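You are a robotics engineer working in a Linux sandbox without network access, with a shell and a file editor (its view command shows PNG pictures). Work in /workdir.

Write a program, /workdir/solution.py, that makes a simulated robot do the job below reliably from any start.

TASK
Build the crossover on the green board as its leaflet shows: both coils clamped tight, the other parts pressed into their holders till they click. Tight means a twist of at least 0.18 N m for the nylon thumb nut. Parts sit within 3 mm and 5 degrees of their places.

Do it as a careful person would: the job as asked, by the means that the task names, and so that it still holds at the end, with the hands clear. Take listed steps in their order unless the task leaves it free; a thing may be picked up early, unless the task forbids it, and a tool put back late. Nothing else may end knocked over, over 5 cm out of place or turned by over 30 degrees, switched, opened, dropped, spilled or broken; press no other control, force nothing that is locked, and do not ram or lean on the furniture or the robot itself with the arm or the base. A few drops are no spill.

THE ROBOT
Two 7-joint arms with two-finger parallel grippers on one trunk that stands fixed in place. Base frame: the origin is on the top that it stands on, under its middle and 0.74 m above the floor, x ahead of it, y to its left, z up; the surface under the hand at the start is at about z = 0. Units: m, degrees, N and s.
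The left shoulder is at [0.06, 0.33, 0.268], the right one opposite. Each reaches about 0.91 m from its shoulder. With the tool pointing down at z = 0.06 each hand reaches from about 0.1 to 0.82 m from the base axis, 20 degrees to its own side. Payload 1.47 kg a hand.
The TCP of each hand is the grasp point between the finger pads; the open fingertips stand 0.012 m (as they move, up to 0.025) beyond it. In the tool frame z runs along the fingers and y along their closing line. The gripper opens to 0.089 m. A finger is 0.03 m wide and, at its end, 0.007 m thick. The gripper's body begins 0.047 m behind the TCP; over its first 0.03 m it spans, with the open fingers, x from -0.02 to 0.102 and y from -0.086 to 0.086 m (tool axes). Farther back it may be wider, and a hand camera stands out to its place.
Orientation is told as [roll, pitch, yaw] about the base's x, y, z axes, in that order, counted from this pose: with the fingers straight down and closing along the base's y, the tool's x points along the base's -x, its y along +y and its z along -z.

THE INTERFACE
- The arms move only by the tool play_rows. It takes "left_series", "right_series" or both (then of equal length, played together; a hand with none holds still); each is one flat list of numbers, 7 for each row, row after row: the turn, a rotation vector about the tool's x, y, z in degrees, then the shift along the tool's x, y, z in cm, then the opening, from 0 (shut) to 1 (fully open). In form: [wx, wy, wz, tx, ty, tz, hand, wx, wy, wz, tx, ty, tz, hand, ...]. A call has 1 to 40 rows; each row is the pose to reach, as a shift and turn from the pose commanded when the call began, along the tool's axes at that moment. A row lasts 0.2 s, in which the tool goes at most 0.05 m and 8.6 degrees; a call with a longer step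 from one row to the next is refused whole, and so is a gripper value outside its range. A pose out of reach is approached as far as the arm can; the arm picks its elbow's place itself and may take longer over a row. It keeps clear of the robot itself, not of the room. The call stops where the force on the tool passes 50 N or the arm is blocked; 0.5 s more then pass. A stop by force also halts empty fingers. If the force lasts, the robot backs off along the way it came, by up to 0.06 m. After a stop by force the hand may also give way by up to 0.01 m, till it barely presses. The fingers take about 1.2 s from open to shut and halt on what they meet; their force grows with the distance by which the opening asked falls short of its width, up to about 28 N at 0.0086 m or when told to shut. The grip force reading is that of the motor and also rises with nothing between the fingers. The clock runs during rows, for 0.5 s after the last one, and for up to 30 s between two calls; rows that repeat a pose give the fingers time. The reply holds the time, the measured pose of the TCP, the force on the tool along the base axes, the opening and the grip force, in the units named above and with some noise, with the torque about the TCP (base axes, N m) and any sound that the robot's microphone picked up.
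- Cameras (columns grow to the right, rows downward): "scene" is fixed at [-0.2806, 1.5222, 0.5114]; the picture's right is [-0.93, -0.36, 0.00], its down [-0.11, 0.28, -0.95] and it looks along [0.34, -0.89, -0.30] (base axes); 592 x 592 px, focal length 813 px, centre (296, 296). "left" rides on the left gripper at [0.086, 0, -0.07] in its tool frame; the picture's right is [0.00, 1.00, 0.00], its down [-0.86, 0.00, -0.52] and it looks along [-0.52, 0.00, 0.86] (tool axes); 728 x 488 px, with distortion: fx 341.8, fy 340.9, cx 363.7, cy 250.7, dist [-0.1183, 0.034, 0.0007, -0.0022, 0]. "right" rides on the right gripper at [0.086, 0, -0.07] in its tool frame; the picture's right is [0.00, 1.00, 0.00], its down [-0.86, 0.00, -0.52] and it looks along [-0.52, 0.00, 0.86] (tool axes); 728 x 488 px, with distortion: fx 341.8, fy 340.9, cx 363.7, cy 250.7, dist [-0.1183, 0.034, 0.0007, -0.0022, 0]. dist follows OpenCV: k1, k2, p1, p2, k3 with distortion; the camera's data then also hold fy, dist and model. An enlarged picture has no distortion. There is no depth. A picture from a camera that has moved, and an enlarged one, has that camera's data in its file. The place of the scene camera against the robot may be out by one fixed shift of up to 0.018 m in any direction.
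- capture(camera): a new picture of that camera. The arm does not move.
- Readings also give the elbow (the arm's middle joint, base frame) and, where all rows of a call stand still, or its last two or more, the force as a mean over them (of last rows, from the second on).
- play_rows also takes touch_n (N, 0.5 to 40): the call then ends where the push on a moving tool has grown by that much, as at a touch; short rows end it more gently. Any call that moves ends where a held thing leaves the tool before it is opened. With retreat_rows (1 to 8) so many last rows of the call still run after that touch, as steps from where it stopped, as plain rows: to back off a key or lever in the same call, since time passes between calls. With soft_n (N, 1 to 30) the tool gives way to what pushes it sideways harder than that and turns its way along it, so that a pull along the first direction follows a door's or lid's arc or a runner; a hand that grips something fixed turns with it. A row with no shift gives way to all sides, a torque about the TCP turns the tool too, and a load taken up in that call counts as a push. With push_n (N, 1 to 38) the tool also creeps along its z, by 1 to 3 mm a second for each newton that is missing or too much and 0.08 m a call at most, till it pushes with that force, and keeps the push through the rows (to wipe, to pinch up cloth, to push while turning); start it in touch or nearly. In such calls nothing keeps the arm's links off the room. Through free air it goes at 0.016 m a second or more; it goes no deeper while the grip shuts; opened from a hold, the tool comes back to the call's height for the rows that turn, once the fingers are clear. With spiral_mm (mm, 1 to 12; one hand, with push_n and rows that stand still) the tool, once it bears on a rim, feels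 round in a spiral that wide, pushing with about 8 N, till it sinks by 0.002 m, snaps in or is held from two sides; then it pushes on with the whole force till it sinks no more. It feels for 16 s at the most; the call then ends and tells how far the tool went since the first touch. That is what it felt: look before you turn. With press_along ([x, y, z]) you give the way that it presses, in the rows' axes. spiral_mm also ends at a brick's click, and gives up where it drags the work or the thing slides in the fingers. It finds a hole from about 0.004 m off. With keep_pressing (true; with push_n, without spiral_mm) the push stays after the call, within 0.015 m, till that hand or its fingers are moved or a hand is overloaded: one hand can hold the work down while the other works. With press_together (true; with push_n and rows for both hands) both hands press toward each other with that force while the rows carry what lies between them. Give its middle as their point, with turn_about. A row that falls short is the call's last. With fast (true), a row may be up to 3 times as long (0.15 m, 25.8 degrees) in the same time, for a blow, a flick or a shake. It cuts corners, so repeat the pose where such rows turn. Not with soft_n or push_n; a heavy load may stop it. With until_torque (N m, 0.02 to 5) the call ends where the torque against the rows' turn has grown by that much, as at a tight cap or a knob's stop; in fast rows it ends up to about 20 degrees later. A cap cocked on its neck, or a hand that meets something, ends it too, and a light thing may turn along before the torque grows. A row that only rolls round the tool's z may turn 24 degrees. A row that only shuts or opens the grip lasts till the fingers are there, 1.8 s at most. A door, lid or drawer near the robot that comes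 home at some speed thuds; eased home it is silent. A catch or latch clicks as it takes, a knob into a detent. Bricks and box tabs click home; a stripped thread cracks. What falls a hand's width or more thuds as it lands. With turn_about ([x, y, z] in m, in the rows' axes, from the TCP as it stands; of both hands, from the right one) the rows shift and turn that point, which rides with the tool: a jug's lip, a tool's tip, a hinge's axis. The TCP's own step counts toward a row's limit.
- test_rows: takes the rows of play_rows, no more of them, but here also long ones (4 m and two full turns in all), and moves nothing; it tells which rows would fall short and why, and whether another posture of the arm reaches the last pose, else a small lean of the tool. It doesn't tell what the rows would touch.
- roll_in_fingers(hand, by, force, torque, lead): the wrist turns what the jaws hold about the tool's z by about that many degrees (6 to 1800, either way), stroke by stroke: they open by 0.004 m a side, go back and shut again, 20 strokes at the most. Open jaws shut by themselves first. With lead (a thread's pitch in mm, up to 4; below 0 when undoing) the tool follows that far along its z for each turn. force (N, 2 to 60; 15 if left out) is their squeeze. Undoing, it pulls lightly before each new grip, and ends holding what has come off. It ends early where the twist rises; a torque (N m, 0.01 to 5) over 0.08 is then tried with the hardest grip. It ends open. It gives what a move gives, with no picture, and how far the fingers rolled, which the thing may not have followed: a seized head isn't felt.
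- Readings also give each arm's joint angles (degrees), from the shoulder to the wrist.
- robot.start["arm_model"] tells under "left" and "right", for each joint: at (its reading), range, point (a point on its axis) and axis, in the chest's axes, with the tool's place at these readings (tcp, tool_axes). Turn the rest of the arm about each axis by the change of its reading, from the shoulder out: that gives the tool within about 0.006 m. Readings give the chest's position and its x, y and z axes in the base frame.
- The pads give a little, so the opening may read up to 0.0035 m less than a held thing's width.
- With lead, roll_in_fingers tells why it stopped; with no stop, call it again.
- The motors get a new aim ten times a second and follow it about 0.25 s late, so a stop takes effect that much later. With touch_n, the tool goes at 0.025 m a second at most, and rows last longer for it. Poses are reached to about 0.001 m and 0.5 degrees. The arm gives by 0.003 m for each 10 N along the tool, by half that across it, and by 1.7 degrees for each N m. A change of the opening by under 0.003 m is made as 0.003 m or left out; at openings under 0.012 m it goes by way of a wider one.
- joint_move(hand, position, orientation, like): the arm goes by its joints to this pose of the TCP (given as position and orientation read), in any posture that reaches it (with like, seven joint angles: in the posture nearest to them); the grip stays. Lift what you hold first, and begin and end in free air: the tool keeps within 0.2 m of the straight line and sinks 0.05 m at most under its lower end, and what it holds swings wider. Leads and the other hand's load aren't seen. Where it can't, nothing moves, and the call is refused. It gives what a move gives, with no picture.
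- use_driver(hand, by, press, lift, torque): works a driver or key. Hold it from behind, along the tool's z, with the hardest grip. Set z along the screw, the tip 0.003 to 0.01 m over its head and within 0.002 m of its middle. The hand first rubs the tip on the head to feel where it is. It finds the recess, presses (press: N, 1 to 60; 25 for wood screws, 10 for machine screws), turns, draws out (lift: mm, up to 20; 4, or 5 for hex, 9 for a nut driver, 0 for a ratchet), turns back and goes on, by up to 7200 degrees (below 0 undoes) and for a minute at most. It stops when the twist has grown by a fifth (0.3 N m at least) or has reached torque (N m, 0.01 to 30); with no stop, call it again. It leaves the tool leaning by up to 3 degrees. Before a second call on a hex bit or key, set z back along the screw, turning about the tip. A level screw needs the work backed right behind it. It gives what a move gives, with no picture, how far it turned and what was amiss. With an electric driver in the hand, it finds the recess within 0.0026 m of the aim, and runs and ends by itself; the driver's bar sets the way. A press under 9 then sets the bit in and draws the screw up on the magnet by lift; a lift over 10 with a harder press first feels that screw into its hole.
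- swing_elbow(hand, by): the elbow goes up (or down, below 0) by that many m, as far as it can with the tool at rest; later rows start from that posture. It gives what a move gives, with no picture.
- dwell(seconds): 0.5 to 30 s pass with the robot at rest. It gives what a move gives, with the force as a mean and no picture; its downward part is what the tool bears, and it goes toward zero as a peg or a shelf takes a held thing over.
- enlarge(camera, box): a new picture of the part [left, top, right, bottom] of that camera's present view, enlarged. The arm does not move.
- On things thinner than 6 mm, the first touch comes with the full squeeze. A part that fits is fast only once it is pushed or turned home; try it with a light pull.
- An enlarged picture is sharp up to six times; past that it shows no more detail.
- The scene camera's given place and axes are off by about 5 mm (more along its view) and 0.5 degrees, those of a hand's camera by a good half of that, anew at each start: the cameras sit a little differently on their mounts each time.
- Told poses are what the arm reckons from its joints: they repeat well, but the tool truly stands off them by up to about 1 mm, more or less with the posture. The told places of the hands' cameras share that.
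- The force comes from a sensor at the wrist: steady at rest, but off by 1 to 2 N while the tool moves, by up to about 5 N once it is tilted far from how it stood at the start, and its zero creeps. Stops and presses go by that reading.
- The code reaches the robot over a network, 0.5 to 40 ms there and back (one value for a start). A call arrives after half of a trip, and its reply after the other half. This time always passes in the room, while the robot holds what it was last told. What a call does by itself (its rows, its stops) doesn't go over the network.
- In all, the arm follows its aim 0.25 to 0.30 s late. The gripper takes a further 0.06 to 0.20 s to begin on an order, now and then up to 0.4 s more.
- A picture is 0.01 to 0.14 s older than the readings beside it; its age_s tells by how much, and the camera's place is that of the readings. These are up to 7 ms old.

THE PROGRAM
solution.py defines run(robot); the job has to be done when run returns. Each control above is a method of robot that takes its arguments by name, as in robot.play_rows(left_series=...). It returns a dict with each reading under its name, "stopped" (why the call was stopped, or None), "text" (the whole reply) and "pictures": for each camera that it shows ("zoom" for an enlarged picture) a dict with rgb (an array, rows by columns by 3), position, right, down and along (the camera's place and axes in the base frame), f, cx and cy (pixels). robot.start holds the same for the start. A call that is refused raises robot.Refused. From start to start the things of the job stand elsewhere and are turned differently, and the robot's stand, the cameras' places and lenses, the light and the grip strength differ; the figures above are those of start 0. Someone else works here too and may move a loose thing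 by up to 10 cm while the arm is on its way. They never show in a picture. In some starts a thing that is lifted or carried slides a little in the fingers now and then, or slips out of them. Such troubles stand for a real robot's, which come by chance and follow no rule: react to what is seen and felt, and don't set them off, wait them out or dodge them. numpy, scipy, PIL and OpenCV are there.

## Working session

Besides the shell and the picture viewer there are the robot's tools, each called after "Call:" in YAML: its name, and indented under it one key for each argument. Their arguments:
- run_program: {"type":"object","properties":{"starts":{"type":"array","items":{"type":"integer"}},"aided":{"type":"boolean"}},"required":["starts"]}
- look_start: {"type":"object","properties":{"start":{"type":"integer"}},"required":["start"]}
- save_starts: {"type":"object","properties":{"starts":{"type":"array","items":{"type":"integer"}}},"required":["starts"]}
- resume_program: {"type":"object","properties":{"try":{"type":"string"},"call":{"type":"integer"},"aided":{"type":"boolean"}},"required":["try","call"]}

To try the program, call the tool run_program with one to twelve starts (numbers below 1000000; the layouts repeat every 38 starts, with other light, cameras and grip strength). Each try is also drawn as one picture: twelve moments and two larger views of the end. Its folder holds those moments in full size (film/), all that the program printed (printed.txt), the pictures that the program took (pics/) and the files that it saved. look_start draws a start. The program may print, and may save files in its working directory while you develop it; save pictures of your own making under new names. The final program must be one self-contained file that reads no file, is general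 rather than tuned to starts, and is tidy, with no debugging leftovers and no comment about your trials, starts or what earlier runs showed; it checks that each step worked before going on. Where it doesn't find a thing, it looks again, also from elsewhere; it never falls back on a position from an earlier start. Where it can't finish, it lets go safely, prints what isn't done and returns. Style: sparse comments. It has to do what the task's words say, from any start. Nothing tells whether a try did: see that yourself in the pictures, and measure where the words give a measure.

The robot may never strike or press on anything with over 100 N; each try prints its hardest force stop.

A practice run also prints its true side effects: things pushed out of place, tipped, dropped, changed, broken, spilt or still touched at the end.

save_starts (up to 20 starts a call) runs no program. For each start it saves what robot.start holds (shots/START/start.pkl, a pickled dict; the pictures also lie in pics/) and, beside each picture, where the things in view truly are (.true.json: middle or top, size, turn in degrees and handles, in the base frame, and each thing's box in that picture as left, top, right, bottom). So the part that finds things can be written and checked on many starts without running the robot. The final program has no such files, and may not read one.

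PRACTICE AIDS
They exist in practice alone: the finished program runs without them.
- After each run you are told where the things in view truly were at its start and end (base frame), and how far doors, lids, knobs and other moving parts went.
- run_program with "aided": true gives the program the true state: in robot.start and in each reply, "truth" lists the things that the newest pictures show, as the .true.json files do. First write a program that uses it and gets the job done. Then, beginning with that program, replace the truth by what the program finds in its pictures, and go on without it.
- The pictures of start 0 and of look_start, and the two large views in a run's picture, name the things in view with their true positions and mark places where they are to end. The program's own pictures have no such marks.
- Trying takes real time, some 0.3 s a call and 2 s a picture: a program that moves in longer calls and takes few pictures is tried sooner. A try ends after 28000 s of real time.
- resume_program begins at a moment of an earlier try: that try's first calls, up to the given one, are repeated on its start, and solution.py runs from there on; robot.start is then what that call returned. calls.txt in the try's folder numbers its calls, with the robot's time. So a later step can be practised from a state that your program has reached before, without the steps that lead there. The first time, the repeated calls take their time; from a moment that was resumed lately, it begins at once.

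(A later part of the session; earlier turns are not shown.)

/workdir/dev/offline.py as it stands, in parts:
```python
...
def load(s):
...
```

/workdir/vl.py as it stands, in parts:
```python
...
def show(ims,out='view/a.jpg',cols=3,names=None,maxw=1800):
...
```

```bash
cd /workdir && cat src/g_build.py dev/aided.py dev/log.py dev/truth.py dev/offline.py
```

```text
# ---------------------------------------------------------------- doing the job

class Builder(Watcher):
    def holder(self):
        return next((arm for arm in self.arms if arm.load), None)

    def fit(self, step):
        """Brings a part to its place, one move at a time from however things stand."""
        self.barred, misses = [], 0
        for _ in range(MOVES_PER_STEP):
            try:
                arm, seaters = self.holder(), self.seaters(step)
                if not seaters:
                    raise Stuck(f'neither hand reaches {step.label}')
                if not arm:
                    self.pick(step, seaters)
                    misses = 0
                    continue
                way = self.seating(arm, arm.hold, step) if misses < 2 and held_from_above(step.kind, arm.hold) else None
                holds = [hold for hold in taker_holds(step.kind, arm.hold) if misses < 2
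                         and self.seating(self.other(arm), hold, step)]
                if way:
                    return self.seat(way, step)
                if holds:
                    self.hand_over(arm, holds, step)
                else:
                    self.lay_down(arm, seaters)
            except Trouble as trouble:
                print(f'{step.label}: {trouble}')
                misses += 1
        raise Stuck(f'the {step.kind.name} could not be brought to {step.label}')

    def choose(self, step, seaters):
        things = self.candidates(step.kind)
        picks = [(self.onward_picks(thing, [thing.pose], seaters)[0], thing) for thing in things]
        picks = [pair for pair in picks if pair[0]]
        if picks:
            return min(picks, key=lambda pair: pair[0].way.cost)
        for thing in things:
            pick = self.relay_pick(thing, seaters)
            if pick:
                return pick, thing
        for thing in things:
            thing.lost = True
        raise Trouble(f'no way to take hold of the {step.kind.name}')

    def pick(self, step, seaters):
        for _ in range(5):
            (way, hold), thing = self.choose(step, seaters)
            arm, width = way.arm, grip_width(step.kind, hold)
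            self.hover(way)
            self.grip(arm, width + PLAY)
            self.sight(arm, thing)
            goal = self.regrasp(thing, way.goal, hold)
            if goal is not None and self.can_descend(arm, goal, thing):
                break
        else:
            raise Trouble(f'the {step.kind.name} is not where it can be taken')
        above = shift((way.hover - way.goal)[:3, 3]) @ goal
        self.move_freely(arm, above)
        self.move(arm, goal, step=0.005, touch_n=5)
        if np.linalg.norm((arm.tool - goal)[:3, 3]) > 3 * MM:
            self.barred.append(goal)
            self.move_freely(arm, above)
            raise Trouble('the hand met something on its way down')
        landing = (inverse(goal) @ arm.tool)[:3, 3] * (1, 0, 1)
        self.grip(arm, 0)
        if abs(arm.width - width) > 4 * MM:
            self.grip(arm, max(arm.width, width) + PLAY)
            self.move_freely(arm, above)
            raise Trouble(f'the fingers did not close on the {step.kind.name}')
        arm.load, arm.hold = thing, plain_hold(step.kind, hold @ shift(landing))
        self.move_freely(arm, above)

    def lay_down(self, arm, seaters):
        thing = arm.load
        self.inspect(arm)
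        way = self.laying(arm, thing, arm.hold, seaters) or self.laying(arm, thing, arm.hold, None)
        if not way:
            raise Stuck(f'there is no room to lay the {thing.kind.name} down')
        self.hover(way)
        self.move_freely(arm, shift(0.03 * Z) @ way.goal)
        self.move(arm, shift(-0.01 * Z) @ way.goal, step=0.003, touch_n=3)
        self.release(arm, PLAY)
        thing.pose = settled(thing.kind, thing.pose, 0)
        self.move_freely(arm, way.hover)

    def release(self, arm, play):
        thing, arm.load = arm.load, None
        thing.pose = arm.tool @ inverse(arm.hold)
        self.grip(arm, arm.width + play)

    def hand_over(self, giver, holds, step):
        thing, taker = giver.load, self.other(giver)
        offer, (way, hold) = self.exchange(giver, holds)
        self.hover(offer)
        self.grip(taker, thing.kind.size[1] + PLAY)
        self.hover(way)
        part = self.inspect_offer(giver, taker)
        holds = [fresh for fresh in taker_holds(thing.kind, giver.hold) if fresh[0, 0] == hold[0, 0]]
        if not holds:
            raise Trouble(f'the {thing.kind.name} has slid in the fingers')
        goal = part @ holds[0]
        above = goal @ shift(-np.linalg.norm((way.hover - way.goal)[:3, 3]) * Z)
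        self.move_freely(taker, above)
        self.move(taker, goal, step=0.005, touch_n=4)
        hold = holds[0] @ shift((inverse(goal) @ taker.tool)[:3, 3] * (1, 0, 1))
        if hold[2, 3] - holds[0][2, 3] < 3 * MM:
            self.grip(taker, 0)
        self.check_load(giver)
        if abs(taker.width - thing.kind.size[1]) > 4 * MM:
            self.grip(taker, max(taker.width, thing.kind.size[1]) + PLAY)
            self.move_freely(taker, above)
            raise Trouble(f'the {taker.name} hand did not get hold of the {thing.kind.name}')
        self.release(giver, PLAY)
        taker.load, taker.hold = thing, hold
        self.move_freely(giver, giver.aim @ shift(-0.06 * Z))

    def seat(self, way, step):
        arm, thing, kind = way.arm, way.arm.load, step.kind
        self.hover(way)
        self.inspect(arm, over_board=True)
        if not held_from_above(kind, arm.hold):
            raise Trouble(f'the {kind.name} has slid in the fingers')
        goals = [seat_pose(self.board, step) @ spin @ arm.hold for spin in spins(kind)]
        goal = max(goals, key=lambda goal: goal[:3, 0] @ arm.tool[:3, 0])
        above = shift(HOVER * Z) @ goal
        entry = RIM_HEIGHT.get(kind.shape, STUD_OVER_COIL + kind.size[2] * (kind is not NUT))
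        self.move_freely(arm, shift((entry + 0.012) * Z) @ goal)
        self.move(arm, shift(-3 * MM * Z) @ goal, step=0.002, touch_n=4)
        settle = self.screw_down if kind is NUT else self.slip_on if kind.shape == 'disc' else self.press_in
        try:
            settle(arm, goal, entry)
        except Trouble:
            self.move(arm, above)
            raise
        if arm.load:
            self.release(arm, 0.008)
        thing.pose, thing.seated = seat_pose(self.board, step), True
        self.move(arm, shift((above[2, 3] - arm.aim[2, 3]) * Z) @ arm.aim)

    def feel_in(self, arm, goal, entry):
        if height_over(arm, goal) > entry - MM:
            self.move(arm, arm.aim, pause=2, push_n=9, spiral_mm=4)

    def slip_on(self, arm, goal, entry):
        self.feel_in(arm, goal, entry)
        if height_over(arm, goal) > 1.5 * MM:
            self.move(arm, shift(-(height_over(arm, goal) + 3 * MM) * Z) @ arm.aim, step=0.003, touch_n=9)
        if height_over(arm, goal) > 2.5 * MM:
            raise Trouble('the coil does not go over its stud')

    def screw_down(self, arm, goal, entry):
        self.feel_in(arm, goal, entry)
        if height_over(arm, goal) > entry - MM:
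            raise Trouble('the nut does not find its stud')
        arm.load = None
        for by in (1800, 720, 720, 720):
            reply = self.call('roll_in_fingers', hand=arm.name, by=by, force=15, torque=NUT_TORQUE, lead=1.0)
            arm.aim, arm.opening = arm.tool, arm.width
            if 'torque asked' in (reply['stopped'] or ''):
                return
        raise Trouble('the nut does not get tight')

    def press_in(self, arm, goal, entry):
        for force in (10, 20, 30):
            reply = self.move(arm, arm.aim, pause=5, push_n=force)
            if 'snap' in reply['text']:
                return
            if force == 10 and height_over(arm, goal) > entry - MM:
                if 'snap' in self.move(arm, arm.aim, pause=2, push_n=20, spiral_mm=4)['text']:
                    return
        raise Trouble('the part does not click home')


def height_over(arm, goal):
    return arm.tool[2, 3] - goal[2, 3]


def run(robot):
    builder, left = Builder(robot), list(STEPS)
    try:
        builder.survey()
        while left:
            builder.fit(left[0])
            left.pop(0)
    except (Stuck, Trouble) as why:
        print(f'Stopped: {why}. Not done:', ', '.join(f'{step.kind.name} at {step.label}' for step in left))
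    for arm in builder.arms:
        builder.park(arm)

class Watcher(Planner):
    def pic(self, arm, tag, box=None, **more):
        return keep(self, arm, self.robot.enlarge(camera=arm.name, box=box) if box else self.robot.capture(camera=arm.name), tag, **more)

    def bare_table(self):
        return np.array([(x, y, 0) for x in np.arange(.12, .5, .02) for y in np.arange(-.33, .4, .02) + self.board[1, 3]])

    def survey(self):
        pickle.dump({k: v for k, v in self.robot.start.items() if k != 'pictures'}, open('start.pkl', 'wb'))
        seen = []
        for arm in self.arms:
            self.move(arm, shift((0.36 - arm.tool[2, 3]) * Z) @ arm.aim)
        for arm in self.arms:
            s = arm.side
            for x, y, yaw in ((.3, .2, 0), (.28, .3, -90), (.44, .25, 180), (.22, .1, 180), (.44, .58, 180), (.2, .6, 180), (.28, .45, 90)):
                way = self.best_way(arm, [downward((x, y * s, .36), (yaw + d) * s) for d in ((0, 15, -15) if yaw == 0 else (0,))], OPEN, 0)
                if not way: print('no view', arm.name, x, y, yaw); continue
                self.hover(way)
                for t in self.pic(arm, 'survey'):
                    if not any(o['name'] == t['name'] and np.allclose(o['centre'], t['centre'], atol=.005) for o in seen): seen.append(t)
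        self.floor = 0; json.dump(seen, open('seen.json', 'w'))
        for t in seen:
            if kind_of(t): self.things.append(Thing(kind_of(t), pose_of(t)))
            if t['name'] == 'crossover board': self.board = shift((*t['centre'][:2], BOARD_TOP))
            if t['name'] == 'crossover leaflet': self.scenery += leaflet_solids(leaflet_of(t))
            elif t['name'] != 'crossover board' and not kind_of(t): self.scenery.append(block(shift(t['centre']) @ turn(t['yaw'] * Z), t['size']))
        for arm in self.arms[::-1]:
            to = unit((arm.base - self.board[:3, 3]) * (1, 1, 0))
            for yaw in (90, 180, -90):
                for d in (0, .04, .08, .12, .16, -.04, -.08):
                    way = self.best_way(arm, [downward(self.board[:3, 3] + to * d + .16 * Z, yaw)], OPEN, 0)
                    if way and way.cost < 1.6: break
                if not way: print('no board view', arm.name, yaw); continue
                self.hover(way); self.pic(arm, 'board')

    def true_one(self, tr, thing, where):
        others = [t for t in self.things if t is not thing and t.kind is thing.kind]
        c = [t for t in tr if kind_of(t) is thing.kind and all(np.linalg.norm(o.pose[:3, 3] - t['centre']) > .008 for o in others)]
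        return min(c, key=lambda t: np.linalg.norm(where - t['centre']), default=None)

    def candidates(self, kind):
        for thing in self.things:
            if thing.lost and thing.kind is kind:
                for k, p in enumerate([thing.pose[:3, 3], (.3, .2), (.3, -.2), (.3, .5), (.3, -.5), (.2, 0)]):
                    ways = [self.best_way(arm, [downward((*p[:2], .3), y) for y in range(0, 360, 45)], OPEN, 0) for arm in self.arms]
                    way = min(filter(None, ways), key=lambda w: w.cost, default=None)
                    if not way: continue
                    self.hover(way); self.grip(way.arm, OPEN)
                    t = self.true_one(self.pic(way.arm, 'search', kind=kind.name), thing, thing.pose[:3, 3])
                    if t: say('   FOUND', t, 'lost at', thing.pose[:3, 3] * 1000); thing.pose, thing.lost = pose_of(t), False; break
                else: raise Stuck('lost')
        return [t for t in self.things if t.kind is kind and not t.seated]

    def sight(self, arm, thing):
        t = self.true_one(self.pic(arm, 'sight', kind=thing.kind.name, guess=thing.pose), thing, thing.pose[:3, 3])
        self.pic(arm, 'sightzoom', [274, 160, 454, 340], kind=thing.kind.name, guess=thing.pose)
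        if not t: thing.lost = True; raise Trouble('not seen')
        if np.linalg.norm(thing.pose[:3, 3] - t['centre']) > .004: say('   MOVED', thing.pose[:3, 3] * 1000, t)
        thing.pose = pose_of(t)

    def held(self, arm, tr):
        P = arm.tool @ inverse(arm.hold); t = self.true_one(tr, arm.load, P[:3, 3])
        if not t: say('   not seen in hand'); return
        d = (t['centre'] - P[:3, 3]) @ arm.tool[:3, :3]
        say('   inhand', arm.load.kind.name, d * 1000, 'tilt', t['tilt'], 'exp %.0f' % np.degrees(np.arccos(np.clip(P[2, 2], -1, 1))), 'SLID' if np.linalg.norm(d) > .0025 else '')
        if np.linalg.norm(d) > .0015: arm.hold = arm.hold @ shift(-d * (1, 0, 1))

    def inspect(self, arm, over_board=False):
        m = dict(kind=arm.load.kind.name, guess=arm.tool @ inverse(arm.hold), board=self.board)
        tr = self.pic(arm, 'seat' if over_board else 'held', **m)
        if over_board: self.pic(arm, 'seatzoom', [244, 190, 484, 430], **m)
        self.held(arm, tr)

    def inspect_offer(self, giver, taker):
        m = dict(kind=giver.load.kind.name, guess=giver.tool @ inverse(giver.hold))
        self.pic(giver, 'giver', **m)
        self.held(giver, self.pic(taker, 'taker', **m))
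        return giver.tool @ inverse(giver.hold)


import pickle, json, time, os
LOG = open('log.txt', 'w', buffering=1)
def say(*a): print(*a, file=LOG)
np.set_printoptions(precision=1, suppress=True, linewidth=200)
_call = Mover.call
def logged_call(self, control, **k):
    r = _call(self, control, **k)
    if control in ('capture', 'enlarge'): return r
    h = k.get('hand') or ('left' if 'left_series' in k else 'right'); a = self.arms[h == 'right']
    ex = [l for l in r['text'].split('\n') if not l.startswith(('t:', 'left_', 'right_', 'chest', 'left joints allow', 'right joints allow', 'stops so far'))]
    say('%6.1f' % r['t'], control[:5], h[0], {x: v for x, v in k.items() if x in ('touch_n', 'push_n', 'spiral_mm', 'by', 'soft_n')} or '', a.tool[:3, 3] * 1000, 'F', a.force, 'w%.1f' % (a.width * 1000), 'g%.0f' % r[h + '_grip_force'], np.degrees(a.joints).round().astype(int).tolist() if control[0] == 'j' else '', ' | '.join(ex)[:260])
    return r
Mover.call = logged_call
NPIC = [0]
def keep(self, arm, r, tag, **more):
    os.makedirs('data', exist_ok=True); tr = r.get('truth')
    if isinstance(tr, dict): tr = tr['things']
    pickle.dump(dict(pic=list(r['pictures'].values())[0], arm=arm.name, tool=arm.tool, tag=tag, joints=[a.joints for a in self.arms], widths=[a.width for a in self.arms], tools=[a.tool for a in self.arms], holds=[a.hold if a.load else None for a in self.arms], truth=tr, **more), open('data/%03d_%s.pkl' % (NPIC[0], tag), 'wb'))
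    say('   pic', NPIC[0], tag); NPIC[0] += 1
    return tr


def kind_of(t):
    for k in {s.kind for s in STEPS}:
        if np.allclose(k.size, t['size'], atol=1e-4) and t['name'].split()[-1] in ('coil', 'nut', 'resistor', 'plug', 'capacitor'):
            return k


def pose_of(t):
    P = shift(t['centre']) @ turn(t['yaw'] * Z)
    if kind_of(t).shape == 'disc' and not 20 < t['tilt'] < 160:
        return P
    return P @ turn(t['tilt'] * X)


def leaflet_of(t):
    return shift((*t['centre'][:2], 0)) @ turn((t['yaw'] + 90) * Z) @ shift(-0.0965 * X)

# offline planner check on all layouts (kinematics only)
import sys,pickle,time,json,types
sys.path.insert(0,'/workdir')
src=''.join(open('/workdir/src/'+f).read() for f in('a_head.py','b_arm.py','d_motion.py','e_plan.py'))
exec(src)
exec(open('/workdir/dev/truth.py').read())
np.set_printoptions(precision=3,suppress=True,linewidth=150)
class P(Planner):
    def bare_table(s):
        g=np.array([(x,y,0) for x in np.arange(.12,.5,.02) for y in np.arange(-.33,.4,.02)+s.board[1,3]]);return g
def load(s):
    st=pickle.load(open(f'/workdir/shots/{s}/start.pkl','rb'));c=P(types.SimpleNamespace(start=st));c.floor=0
    th=json.load(open(f'/workdir/dev/layouts/{s}.json'))
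    for t in th:
        k=kind_of(t)
        if k: c.things.append(Thing(k,pose_of(t)))
        if t['name']=='crossover board': c.board=shift((*t['centre'][:2],BOARD_TOP))
        if t['name']=='crossover leaflet': c.scenery=leaflet_solids(leaflet_of(t))
    for a in c.arms:a.joints=a.rest
    return c
def go(c,way):
    o=c.other(way.arm);n=0
    if not o.load and abs(o.joints-o.rest).max()>.15: n+=len(c.route(o,o.rest));o.joints=o.rest
    r=c.route(way.arm,way.joints);way.arm.joints=way.joints;return '+'*(len(r)-1)+('F' if abs(way.joints[4])>2.1 else '')
if __name__=='__main__':
  for s in map(int,sys.argv[1:]):
    c=load(s);out=[];t0=time.process_time()
    if c.board is None: print(s,'no board');continue
    for step in STEPS:
        S=c.seaters(step);o=step.label+':'
        ts=[t for t in c.things if t.kind is step.kind and not t.seated]
        if not ts: out.append(o+'missing');continue
        if not S: out.append(o+'NOSEAT');continue
        try:
          for it in range(3):
            ps=[(c.onward_picks(t,[t.pose],S)[0],t) for t in ts];ps=[p for p in ps if p[0]]
            pick,t=min(ps,key=lambda p:p[0].way.cost) if ps else (c.relay_pick(ts[0],S),ts[0])
            if not pick: o+='NOPICK%s'%t.pose[:2,3];break
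            a=pick.way.arm;o+=a.name[0]+go(c,pick.way);a.load,a.hold=t,pick.hold
            if not ps:
                w=c.laying(a,t,a.hold,S);o+='~%d'%np.degrees(np.arccos(-pick.way.goal[2,2]-1e-9))+go(c,w);t.pose=w.goal@inverse(a.hold);a.load=None;continue
            if a.hold[2,2]>-.9:
                b=c.other(a);H=[h for h in taker_holds(t.kind,a.hold) if c.seating(b,h,step)]
                off,tk=c.exchange(a,H);o+='x'*(1+[p[2] for p in EXCHANGE_PLACES].index(round((off.goal@inverse(a.hold))[2,3],2)))+go(c,off)+go(c,tk.way);b.load,b.hold=t,tk.hold;a.load=None
                b.joints=b.follow(tk.way.goal[None],b.joints[None])[0][0];a.joints=a.follow((off.goal@shift(-.06*Z))[None],a.joints[None])[0][0];a=b
            o+='s'+go(c,c.seating(a,a.hold,step));a.load=None;t.seated=True;t.pose=seat_pose(c.board,step);break
        except Trouble as e:
            o+='!'+str(e)
            for a in c.arms:a.load=None;a.joints=a.rest
        out.append(o)
    print(s,'%.0fs'%(time.process_time()-t0),' '.join(out),flush=True)
```

```bash
cd /workdir && ls runs/013_start1 runs/013_start1/data && cut -c1-260 runs/013_start1/log.txt | head -120; cat vl.py mk.py
```

```text
runs/013_start1:
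calls.txt
data
film
film.png
log.txt
pics
printed.txt
seen.json
solution.py
start.pkl

runs/013_start1/data:
000_survey.pkl
001_survey.pkl
002_survey.pkl
003_survey.pkl
004_survey.pkl
005_survey.pkl
006_survey.pkl
007_survey.pkl
008_survey.pkl
009_survey.pkl
010_survey.pkl
011_survey.pkl
012_survey.pkl
013_survey.pkl
014_board.pkl
015_board.pkl
016_board.pkl
017_board.pkl
018_board.pkl
019_board.pkl
020_sight.pkl
021_sightzoom.pkl
022_seat.pkl
023_seatzoom.pkl
024_sight.pkl
025_sightzoom.pkl
026_seat.pkl
027_seatzoom.pkl
028_sight.pkl
029_sightzoom.pkl
030_seat.pkl
031_seatzoom.pkl
032_sight.pkl
033_sightzoom.pkl
   0.9 play_ l  [369.  279.9 359.8] F [-0.1  0.1 -0.2] w88.8 g0  
   1.9 play_ r  [ 374.2 -114.3  360.3] F [ 0.2  0.  -0.1] w88.8 g0  
   4.7 joint r  [ 239.8 -540.2  400. ] F [0.3 0.1 0.1] w88.8 g0 [-50, -36, 0, 121, 0, 96, -59] 
   6.0 joint l  [299.4 200.  359.2] F [-0.2  0.1 -0.1] w88.8 g0 [30, -39, -1, 129, -1, 90, -165] 
   pic 0 survey
  11.9 joint l  [280.5 300.3 359.6] F [-0.1 -0.1 -0.1] w88.8 g0 [7, -49, 0, 134, 0, 95, 97] 
   pic 1 survey
  14.4 joint l  [440.2 249.7 360.2] F [-0.2  0.2 -0.2] w88.8 g0 [12, -17, 0, 113, 0, 84, 12] 
   pic 2 survey
  16.2 joint l  [220.1 100.1 359.9] F [ 0.2  0.2 -0.1] w88.8 g0 [53, -38, 2, 128, 1, 90, 54] 
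   pic 3 survey
  19.6 joint l  [440.  579.3 360.1] F [0.  0.2 0. ] w88.8 g0 [-30, -4, -3, 100, 0, 84, -33] 
   pic 4 survey
  21.0 joint l  [200.1 598.9 360. ] F [-0.2  0.2  0.2] w88.8 g0 [-60, -34, -2, 126, -1, 88, -61] 
   pic 5 survey
  23.7 joint l  [280.2 450.  360.1] F [0.  0.4 0.1] w88.8 g0 [-29, -44, 0, 131, 0, 92, -119] 
   pic 6 survey
  25.7 joint l  [240.1 540.1 399.7] F [0.  0.3 0. ] w88.8 g0 [-50, -36, 1, 121, 0, 96, -60] 
  27.9 joint r  [ 300.1 -199.4  360.1] F [ 0.3 -0.1  0.3] w88.8 g0 [28, -39, 1, 129, 0, 90, -137] 
   pic 7 survey
  33.3 joint r  [ 279.9 -300.3  360.3] F [0.3 0.  0. ] w88.8 g0 [7, -50, 0, 134, 0, 95, 97] 
   pic 8 survey
  35.8 joint r  [ 440.  -249.9  360. ] F [0.3 0.1 0. ] w88.8 g0 [12, -17, 0, 113, 0, 85, 12] 
   pic 9 survey
  37.6 joint r  [219.5 -99.4 359.8] F [0.3 0.2 0. ] w88.8 g0 [53, -38, 2, 128, 1, 90, 54] 
   pic 10 survey
  41.0 joint r  [ 440.8 -579.2  359.9] F [0.2 0.  0.1] w88.8 g0 [-30, -4, -3, 100, 0, 84, -33] 
   pic 11 survey
  43.2 joint r  [ 200.5 -599.9  360.3] F [0.1 0.2 0. ] w88.8 g0 [-60, -33, -2, 125, -1, 88, -61] 
   pic 12 survey
  45.1 joint r  [ 279.5 -449.9  360. ] F [ 0.3 -0.1  0.2] w88.8 g0 [-29, -44, 0, 131, 0, 92, -119] 
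   pic 13 survey
  51.1 joint r  [299.3 -30.1 180.9] F [0.5 0.  0.2] w88.8 g0 [47, -13, 4, 139, 1, 54, 141] 
   pic 14 board
  53.7 joint r  [299.8 -30.2 180.9] F [0.3 0.1 0.2] w88.8 g0 [50, -13, 1, 139, 0, 54, 51] 
   pic 15 board
  56.3 joint r  [299.7 -29.8 180.7] F [0.3 0.1 0.1] w88.8 g0 [50, -13, 1, 139, 0, 54, -39] 
   pic 16 board
  59.1 joint r  [ 239.2 -539.8  400.3] F [0.3 0.  0.2] w88.8 g0 [-50, -37, 0, 121, 0, 96, -60] 
  60.9 joint l  [410.6 382.9 328.6] F [ 0.   0.1 -0.1] w88.8 g0 [-9, -24, 0, 124, 0, 80, -49] 
  62.9 joint l  [300.  -30.3 181.1] F [ 0.   0.  -0.2] w88.8 g0 [54, -4, 3, 129, 0, 54, -34] 
   pic 17 board
  65.5 joint l  [300.  -30.  180.7] F [ 0.   0.2 -0.1] w88.8 g0 [49, -4, 7, 130, 0, 54, 56] 
   pic 18 board
  68.1 joint l  [300.2 -29.4 181.1] F [-0.1  0.2 -0.2] w88.8 g0 [44, -4, 12, 130, 1, 54, 146] 
   pic 19 board
  70.2 joint l  [412.  196.9 111. ] F [ 0.2  0.1 -0.1] w88.8 g0 [24, -7, -4, 146, -1, 41, 164] 
  71.4 play_ l  [412.  196.6 111.2] F [ 0.   0.  -0.2] w72.0 g0  
   pic 20 sight
   pic 21 sightzoom
  72.3 play_ l  [412.  196.7 111.1] F [ 0.   0.  -0.2] w72.0 g0  
  76.5 play_ l {'touch_n': 5} [411.4 196.4  26.4] F [0. 0. 0.] w72.0 g0  
  78.2 play_ l  [411.8 195.9  26.5] F [ 0.8 -0.3 -0.4] w57.1 g28  
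  79.5 play_ l  [411.8 196.4 111.1] F [ 0.2  0.  -3. ] w57.1 g28  
  81.2 joint l  [389.8 136.5 125. ] F [ 0.1  0.  -3.1] w57.1 g27 [29, -8, 2, 144, 0, 44, 153] 
  82.3 joint l  [334.5  50.3 132.2] F [-0.1  0.1 -2.9] w57.1 g28 [46, -7, 0, 141, 0, 45, 136] 
   pic 22 seat
   pic 23 seatzoom
   inhand large coil [ 0.4 -0.5 -0.2] tilt 0 exp 0 
  83.2 play_ l  [335.   50.8  96.5] F [ 0.2  0.2 -3.2] w57.1 g28  
  89.3 play_ l {'touch_n': 4} [335.   51.5  47.3] F [ 0.1  0.  -2.5] w57.1 g28  stopped in row 27 (left hand): the force on the tool changed by as much as was asked; the commanded pose now lies on the row's line, as far along as the tool got
  90.4 play_ l  [335.   51.5  47.3] F [ 0.   0.2 -0.1] w64.7 g0  
  91.6 play_ l  [335.4  51.1 132.7] F [0.1 0.2 0.3] w64.7 g0  
  94.8 joint l  [ 344.1 -302.7  114.2] F [0.1 0.3 0.2] w64.7 g0 [66, 54, 0, 55, 0, 71, 168] 
  95.8 play_ l  [ 344.1 -303.1  114.5] F [-0.1  0.1 -0.1] w57.7 g0  
   pic 24 sight
   pic 25 sightzoom
  96.7 play_ l  [ 344.1 -303.2  114.5] F [-0.1  0.1 -0.1] w57.7 g0  
 100.6 play_ l {'touch_n': 5} [ 344.  -302.4   28.6] F [0. 0. 0.] w57.7 g0  
 102.5 play_ l  [ 344.1 -302.5   28.8] F [-0.2  0.   0.2] w43.7 g27  
 103.8 play_ l  [ 344.2 -302.3  113.9] F [ 0.1  0.4 -1.2] w43.7 g27  
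 106.4 joint l  [ 341.9 -117.   134.9] F [-0.1  0.1 -1.2] w43.7 g28 [57, 17, 1, 111, 0, 52, 128] 
   pic 26 seat
   pic 27 seatzoom
   inhand small coil [-0.6 -0.5  0.3] tilt 0 exp 0 
 107.6 play_ l  [ 342. -117.   91.] F [ 0.1 -0.1 -0.8] w43.7 g28  
 112.7 play_ l {'touch_n': 4} [ 342.7 -117.7   49.8] F [ 0.2 -0.4  0.1] w43.7 g27  stopped in row 22 (left hand): the force on the tool changed by as much as was asked; the commanded pose now lies on the row's line, as far along as the tool got
 114.2 play_ l  [ 342.7 -117.5   49.8] F [0.  0.  0.1] w51.2 g0  
 115.3 play_ l  [ 341.8 -117.3  135.2] F [ 0.1  0.1 -0.1] w51.2 g0  
 117.5 joint l  [ 330.9 -232.2  112.5] F [ 0.   0.  -0.1] w51.2 g0 [65, 36, 0, 85, 0, 59, 152] 
 118.4 play_ l  [ 330.8 -231.8  112.1] F [-0.1  0.1 -0.1] w40.0 g0  
   pic 28 sight
   pic 29 sightzoom
 119.3 play_ l  [ 330.8 -231.8  112.1] F [-0.2  0.1  0. ] w40.0 g0  
 123.5 play_ l {'touch_n': 5} [ 331.3 -231.8   27.6] F [0.  0.2 0. ] w40.0 g0  
 124.8 play_ l  [ 331.2 -231.8   27.4] F [-0.1  0.1 -0.1] w26.0 g28  
 126.1 play_ l  [ 331.3 -231.9  112.2] F [-0.3 -0.1 -0.2] w26.0 g28  
 129.4 joint l  [335.1  49.7 161.6] F [ 0.   0.  -0.3] w26.0 g28 [44, -10, 2, 139, 0, 51, 115] 
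   pic 30 seat
   pic 31 seatzoom
   inhand thumb nut [-0.9 -0.8 -0. ] tilt 0 exp 0 
 130.4 play_ l  [335.4  49.8  97.3] F [-0.2  0.1 -0.7] w26.0 g28  
 132.9 play_ l {'touch_n': 4} [335.4  49.7  81.8] F [0.  0.3 0.4] w26.0 g28  stopped in row 10 (left hand): the force on the tool changed by as much as was asked; the commanded pose now lies on the row's line, as far along as the tool got
 197.8 roll_ l {'by': 1800} [335.8  49.7  78.1] F [ 0.   0.  -0.3] w38.9 g0  fingers rolled: 1170.0 | strokes: 7
 248.8 roll_ l {'by': 720} [335.3  50.6  78. ] F [ 0.1  0.  -0.2] w38.9 g0  fingers rolled: 720.0 | strokes: 5
 284.7 roll_ l {'by': 720} [335.1  50.6  77.9] F [ 0.1  0.3 -0.3] w39.2 g0  fingers rolled: 284.0 | strokes: 4 | stopped: the twist at the wrist rose to the torque asked for
 285.8 play_ l  [334.3  50.3 161.8] F [0.1 0.1 0.1] w39.2 g0  
 288.7 joint l  [239.4 539.5 400.4] F [ 0.3  0.1 -0.2] w39.2 g0 [-50, -37, 0, 121, 0, 96, -60] 
 291.6 joint r  [ 570.7 -162.9  357.5] F [ 0.5 -0.3 -0.1] w88.8 g0 [18, 13, 0, 79, 0, 88, 2] 
 293.6 joint r  [224.2 363.5 112.4] F [0.4 0.4 0.6] w88.8 g0 [76, 64, 1, 38, -1, 79, 55] 
 295.7 play_ r  [225.5 363.3 112.5] F [0.4 0.  0.1] w39.5 g0  
   pic 32 sight
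   pic 33 sightzoom
 296.6 play_ r  [225.5 363.3 112.5] F [ 0.3 -0.1  0. ] w39.5 g0  
 301.9 play_ r {'touch_n': 5} [225.5 363.9  41.4] F [ 0.2 -0.1 -0.2] w39.5 g0  right hand out of reach, approached as far as the arm can: row 16 (row 16: the arm would meet the other arm; short by 0.005 m and 0.0 degrees)
 303.2 play_ r  [226.  363.9 126.5] F [ 0.   0.  -0.1] w39.5 g0  
 319.0 joint r  [ 576.  -164.9  387. ] F [ 0.2 -0.2  0.1] w39.5 g0 [-1, 18, 40, 77, -40, 97, -1] 
 321.7 joint r  [ 240.8 -539.9  399.7] F [ 0.3  0.1 -0.2] w39.5 g0 [-50, -36, 0, 121, 0, 96, -60] 
import sys,pickle,cv2,numpy as np
def show(ims,out='view/a.jpg',cols=3,names=None,maxw=1800):
    H=max(i.shape[0] for i in ims);W=max(i.shape[1] for i in ims)
    L=[]
    for k,i in enumerate(ims):
        c=np.zeros((H,W,3),np.uint8);c[:i.shape[0],:i.shape[1]]=i[:,:,::-1] if i.ndim==3 else i[:,:,None]
        cv2.putText(c,str(names[k] if names else k),(4,16),0,.55,(0,0,255),2)
        L.append(c)
    cols=min(cols,len(L))
    while len(L)%cols: L.append(L[0]*0)
    m=np.vstack([np.hstack(L[i:i+cols]) for i in range(0,len(L),cols)])
    if m.shape[1]>maxw: m=cv2.resize(m,None,fx=maxw/m.shape[1],fy=maxw/m.shape[1],interpolation=cv2.INTER_AREA)
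    cv2.imwrite(out,m)
if __name__=='__main__':
    L=pickle.load(open(sys.argv[1]+'/log.pkl','rb')); idx=[int(x) for x in sys.argv[3:]] or range(len(L))
    show([L[i]['rgb'] for i in idx],cols=int(sys.argv[2]),names=list(idx))
import sys,cv2,numpy as np
def mont(files,out,cols=3,h=None):
    ims=[cv2.imread(f) for f in files]
    H=max(i.shape[0] for i in ims);W=max(i.shape[1] for i in ims)
    L=[]
    for f,i in zip(files,ims):
        c=np.zeros((H,W,3),np.uint8);c[:i.shape[0],:i.shape[1]]=i
        cv2.putText(c,f.split('/')[-1][:-4],(4,16),0,.55,(0,0,255),2)
        L.append(c)
    while len(L)%cols: L.append(L[0]*0)
    m=np.vstack([np.hstack(L[i:i+cols]) for i in range(0,len(L),cols)])
    if m.shape[1]>2000: m=cv2.resize(m,None,fx=2000/m.shape[1],fy=2000/m.shape[1],interpolation=cv2.INTER_AREA)
    cv2.imwrite(out,m)
if __name__=='__main__':
    mont(sys.argv[3:],sys.argv[1],int(sys.argv[2]))
```

```bash
cd /workdir && cat dev/fitboard.py dev/vis0.py; python3 -c "
import pickle
s=pickle.load(open('shots/1/start.pkl','rb'))
print(s.keys()); print(s['arm_model']['left']); print({k:(v if k!='rgb' else v.shape) for k,v in s['pictures']['left'].items()})"; python3 -c "import scipy,cv2,numpy;print(scipy.__version__,cv2.__version__,numpy.__version__)"; nproc; free -g
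```

```text
from vis0 import *
from scipy.optimize import least_squares
L=pickle.load(open(sys.argv[1]+'/log.pkl','rb'))[:14]
MOUNT=pose(np.array([[0,-.857,-.515],[1,0,0],[0,-.515,.857]]),[.086,0,-.07]); u,_,v=np.linalg.svd(MOUNT[:3,:3]); MOUNT[:3,:3]=u@v
H=dict(R1=(-6,-8,14,60),R2=(-50,-8,12,46),C3=(-23,78,22,42),C4=(-10,-87,16,32),IN=(-61,88,14,26),OUT=(-54,-88,14,26),C1=(48,12,30,0),C2=(48,-37,22,0))
names=list(H)
x0=np.r_[np.zeros(6),np.array([[H[n][0],H[n][1],24.,3.5] for n in names]).ravel(),18.,79,124,np.zeros(3*len(L))]
def model(x):
    P=[];N=[];I=[]
    for k,n in enumerate(names):
        cx,cy,z,m=x[6+4*k:10+4*k]; _,_,t,a=H[n]
        if a:
            for ax,(h1,h2) in enumerate(((t/2,a/2),(a/2,t/2))):
                for s in (-1,1):
                    for f in np.linspace(-1,1,int(h2*1.2)):
                        p=[0,0];p[ax]=s*(h1+m);p[1-ax]=f*h2;nn=[0,0,0];nn[ax]=s
                        P.append([cx+p[0],cy+p[1],z]);N.append(nn);I.append(k)
        else:
            for an in np.linspace(0,2*np.pi,48,endpoint=False):
                c,s=np.cos(an),np.sin(an);P.append([cx+(t/2+m)*c,cy+(t/2+m)*s,z]);N.append([c,s,0]);I.append(k)
    z,hx,hy=x[38:41]
    for ax,(h1,h2,c) in enumerate(((hx,120,40),(hy,75,26))):
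        for s in (-1,1):
            for f in np.linspace(-1,1,c):
                p=[0,0];p[ax]=s*h1;p[1-ax]=f*h2;nn=[0,0,0];nn[ax]=-s
                P.append([p[0],p[1],z]);N.append(nn);I.append(8)
    return np.array(P)/1000+[.3,-.03,0],np.array(N,float),np.array(I)
def cam(x,i): return pose(None,x[41+3*i:44+3*i]/1000)@L[i]['T']@MOUNT@dpose(x[:6]/1000)
x=x0.copy()
for it,reach in enumerate((3,2.5,1.5,1,.7,.6,.6)):
    P,N,I=model(x);M=[]
    for i,p in enumerate(L):
        T=cam(x,i);uv=proj(p,P,T);tg=proj(p,P+np.cross(N,[0,0,1e-3]),T)-uv;nr=proj(p,P+N*1e-3,T)-uv
        n=np.stack([tg[:,1],-tg[:,0]],1);n/=np.linalg.norm(n,axis=1)[:,None];sc=(n*nr).sum(1);n*=np.sign(sc)[:,None];sc=abs(sc)
        im=p['rgb'][...,2].astype(float);s=np.linspace(-1,1,41)
        q=uv[:,None]+n[:,None]*(s[None]*np.maximum(reach*sc,2)[:,None])[...,None]
        d=map_coordinates(im,[q[...,1]-n[:,None,1]*.7,q[...,0]-n[:,None,0]*.7],order=3)-map_coordinates(im,[q[...,1]+n[:,None,1]*.7,q[...,0]+n[:,None,0]*.7],order=3)
        j=d.argmax(1);ok=(d.max(1)>12)&(j>0)&(j<40)&(uv>8).all(1)&(uv<np.array(im.shape[::-1])-8).all(1)
        far=((P-T[:3,3])*N).sum(1)>-.002
        ok&=far|(I==8)
        M.append((ok,q[np.arange(len(q)),j],n,sc))
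    def res(x):
        P,_,_=model(x);r=[((proj(p,P[m[0]],cam(x,i))-m[1][m[0]])*m[2][m[0]]).sum(1) for i,(p,m) in enumerate(zip(L,M))]
        return np.r_[np.concatenate(r),x[41:]*2]
    o=least_squares(res,x,loss='soft_l1',f_scale=.3,max_nfev=8);x=o.x
    print(it,len(o.fun),np.median(abs(o.fun)))
print('cam',x[:6]);print(x[38:41])
for k,n in enumerate(names):print(n,x[6+4*k:10+4*k].round(2))
print(x[41:].reshape(-1,3).round(2).T)
pickle.dump((x,[cam(x,i) for i in range(len(L))]),open('/tmp/ba.pkl','wb'))
import numpy as np, cv2, pickle, sys
sys.path.insert(0,'/workdir'); sys.path.insert(0,'/workdir/dev')
from base0 import *
from vl import show
from scipy.ndimage import map_coordinates, gaussian_filter1d
def camT(p):
    R=np.array([p['right'],p['down'],p['along']]).T
    u,s,vt=np.linalg.svd(R); return pose(u@vt,p['position'])
def dpose(x): return pose(Rot.from_rotvec(x[3:6]).as_matrix(),x[:3])
def proj(p,P,T=None):
    T=camT(p) if T is None else T
    q=(P-T[:3,3])@T[:3,:3]; x=q[...,0]/q[...,2]; y=q[...,1]/q[...,2]
    if 'dist' in p:
        k1,k2,p1,p2,k3=p['dist']; r=x*x+y*y; s=1+r*(k1+r*(k2+r*k3))
        x,y=x*s+2*p1*x*y+p2*(r+2*x*x),y*s+p1*(r+2*y*y)+2*p2*x*y
    return np.stack([p['f']*x+p['cx'],p.get('fy',p['f'])*y+p['cy']],-1)
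def ortho(p,c,half,z,res,T=None):
    xs=c[0]+np.arange(half[0],-half[0],-res); ys=c[1]+np.arange(half[1],-half[1],-res)
    X,Y=np.meshgrid(xs,ys,indexing='ij'); uv=proj(p,np.stack([X,Y,X*0+z],-1),T).astype(np.float32)
    return cv2.remap(p['rgb'],uv[...,0],uv[...,1],cv2.INTER_LINEAR)
dict_keys(['stopped', 'text', 't', 'left_position', 'left_orientation', 'left_contact_force', 'left_moment', 'left_grip_width', 'left_grip_force', 'left_joint angles', 'left_elbow', 'right_position', 'right_orientation', 'right_contact_force', 'right_moment', 'right_grip_width', 'right_grip_force', 'right_joint angles', 'right_elbow', 'chest position', 'chest axes', 'pictures', 'arm_model'])
{'at': [52.28, -38.2, -28.93, 124.05, -17.34, 90.47, -151.25], 'range': [[-175.0, 175.0], [-116.0, 118.0], [-175.0, 175.0], [-3.0, 181.0], [-175.0, 175.0], [-95.0, 178.0], [-175.0, 175.0]], 'point': [[0.06, 0.33, 0.0], [0.06, 0.33, 0.0], [-0.0509, 0.4733, 0.2303], [-0.0087, 0.4603, 0.2587], [0.3025, 0.3168, 0.3356], [0.3025, 0.3168, 0.3356], [0.3691, 0.2802, 0.2386]], 'axis': [[0.0, 0.0, -1.0], [0.791, 0.6118, 0.0], [0.3783, -0.4892, -0.7859], [0.4597, 0.8362, -0.2992], [-0.8776, 0.4794, -0.0085], [0.4794, 0.8776, -0.0013], [0.0004, 0.0012, 1.0]], 'slides': [False, False, False, False, False, False, False], 'tcp': [0.3691, 0.28, 0.0888], 'tool_axes': [[-1.0, -0.0017, 0.0004], [-0.0017, 1.0, -0.0012], [-0.0004, -0.0012, -1.0]]}
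{'position': array([0.2824, 0.2792, 0.4261]), 'right': array([-5.0e-04,  1.0e+00, -1.1e-03]), 'down': array([0.8568, 0.001 , 0.5157]), 'along': array([ 5.157e-01, -7.000e-04, -8.568e-01]), 'f': 341.8, 'cx': 363.7, 'cy': 250.7, 'fy': 340.9, 'dist': array([-0.1183,  0.034 ,  0.0007, -0.0022,  0.    ]), 'model': 'radial', 'age_s': 0.038, 'rgb': (488, 728, 3)}
1.16.1 4.12.0 2.3.5
2
               total        used        free      shared  buff/cache   available
Mem:               3           0           3           0           0           3
Swap:              0           0           0
```

```bash
cd /workdir && cat > vd.py <<'E'
import sys,pickle,glob
from vl import show
d=sys.argv[1];cols=int(sys.argv[2]);fs=[f for a in sys.argv[3:] for f in sorted(glob.glob(f'{d}/data/*{a}*.pkl'))]
show([pickle.load(open(f,'rb'))['pic']['rgb'] for f in fs],cols=cols,names=[f.split('/')[-1][:-4] for f in fs],maxw=2000)
E
python3 vd.py runs/013_start1 4 survey; cat runs/013_start1/printed.txt | head; cat runs/013_start1/calls.txt | tail -20 | cut -c1-200
```

```text
L2: the right hand fell short: None
L2: joint_move was refused: it found no way there; nothing moved
L2: joint_move was refused: it found no way there; nothing moved
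L2: joint_move was refused: it found no way there; nothing moved
L2: joint_move was refused: it found no way there; nothing moved
L2: joint_move was refused: it found no way there; nothing moved
L2: joint_move was refused: it found no way there; nothing moved
L2: joint_move was refused: it found no way there; nothing moved
L2: joint_move was refused: it found no way there; nothing moved
L2: joint_move was refused: it found no way there; nothing moved
86 129.4 s joint_move
87 129.4 s capture
88 129.4 s enlarge
89 130.4 s play_rows
90 132.9 s play_rows
91 197.8 s roll_in_fingers
92 248.8 s roll_in_fingers
93 284.7 s roll_in_fingers
94 285.8 s play_rows
95 288.7 s joint_move
96 291.6 s joint_move
97 293.6 s joint_move
98 295.7 s play_rows
99 295.7 s capture
100 295.8 s enlarge
101 296.6 s play_rows
102 301.9 s play_rows
103 303.2 s play_rows
104 319.0 s joint_move
105 321.7 s joint_move
```

View /workdir/view/a.jpg

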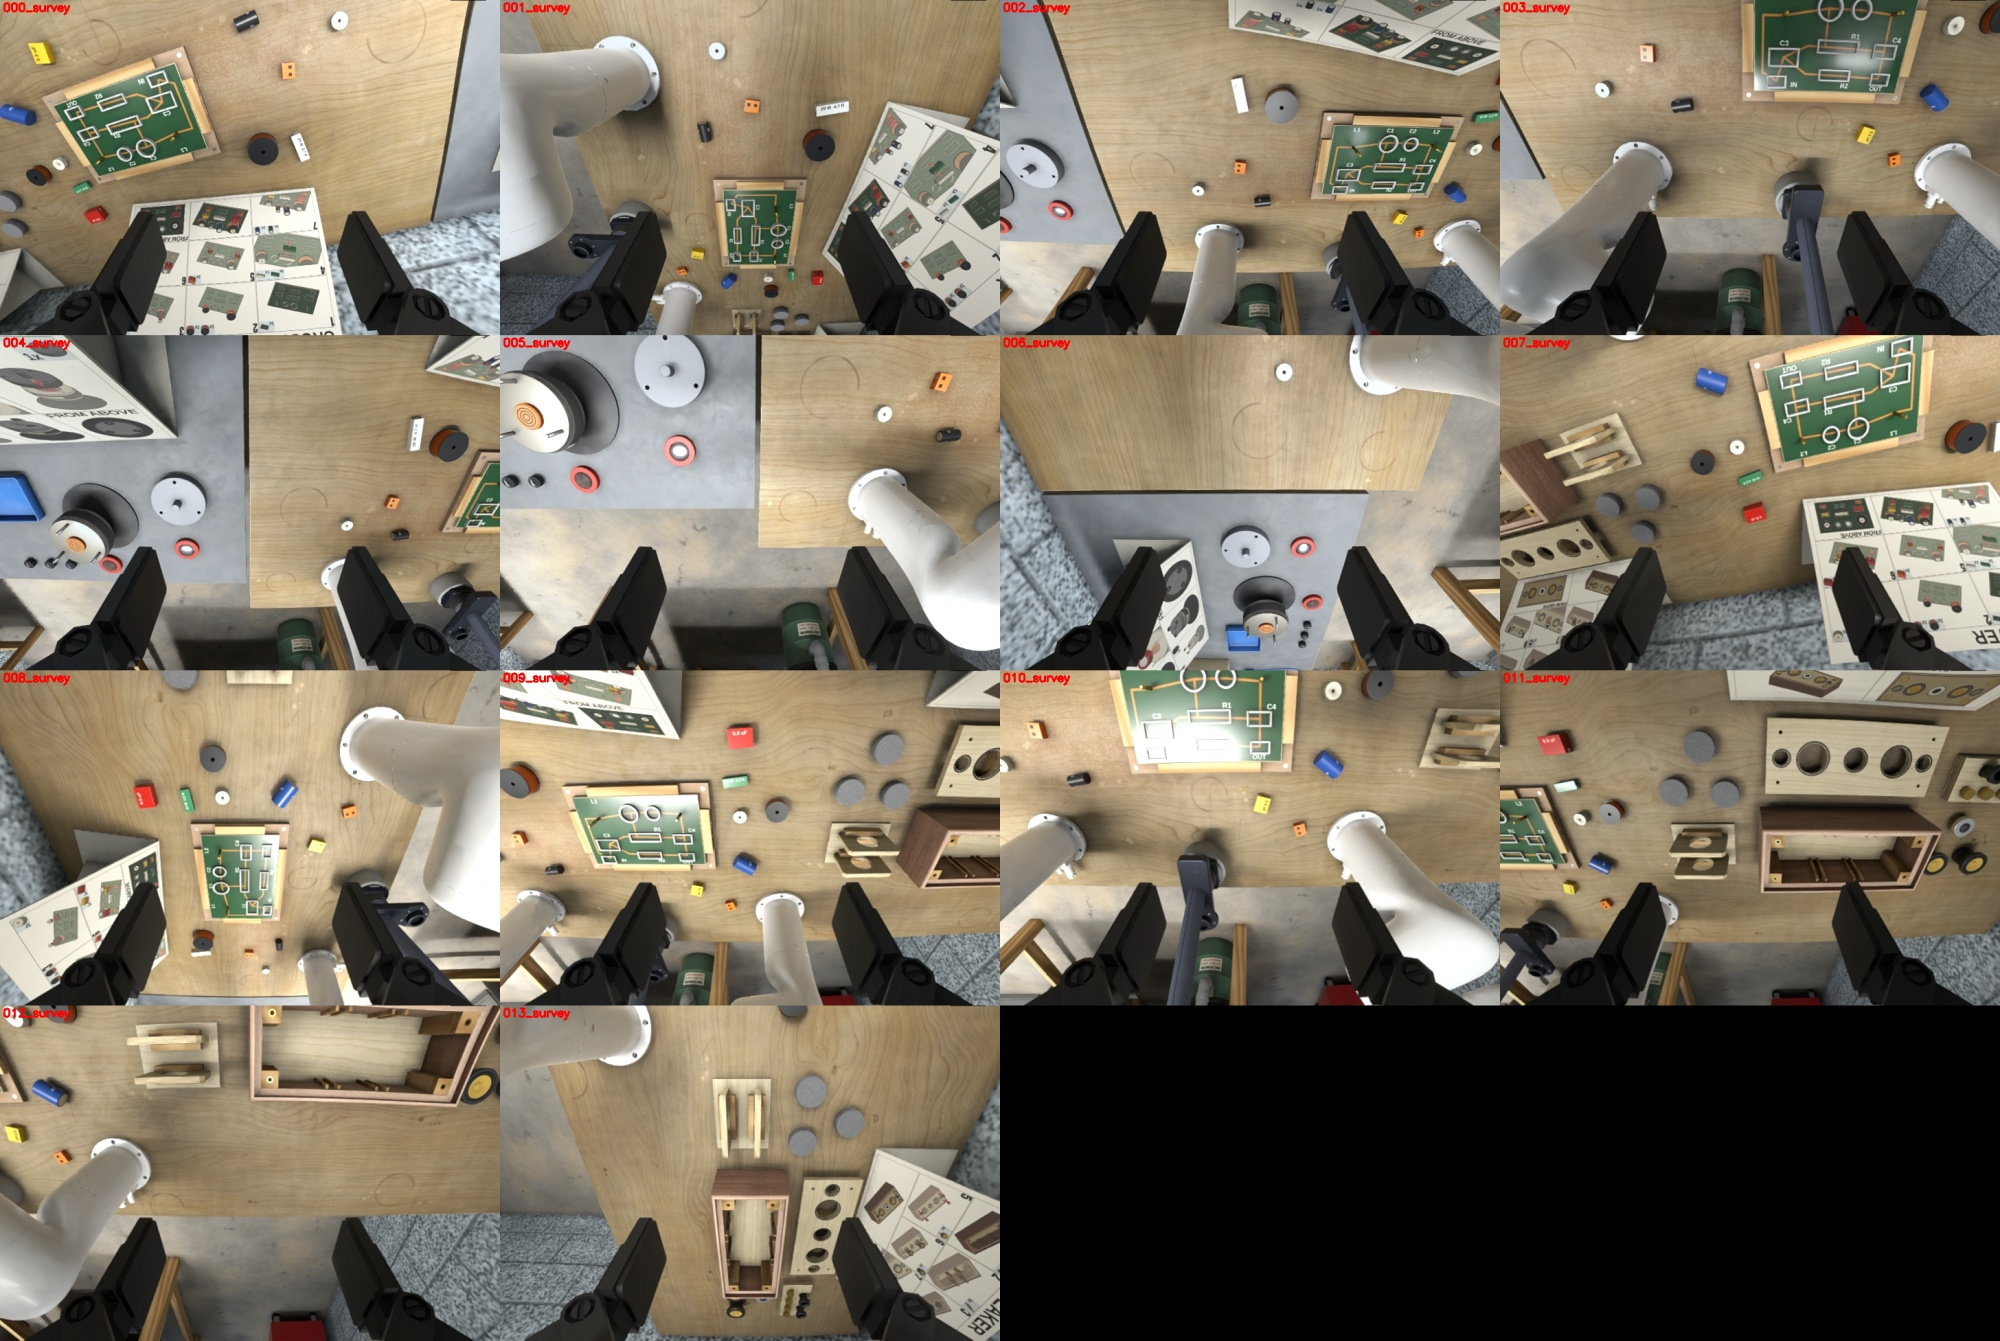

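```bash
cd /workdir && python3 vd.py runs/013_start1 4 014 015 016 017 020 021 022 023 024 026 027 028 030 031 032 033
```

```text
(no output)
```

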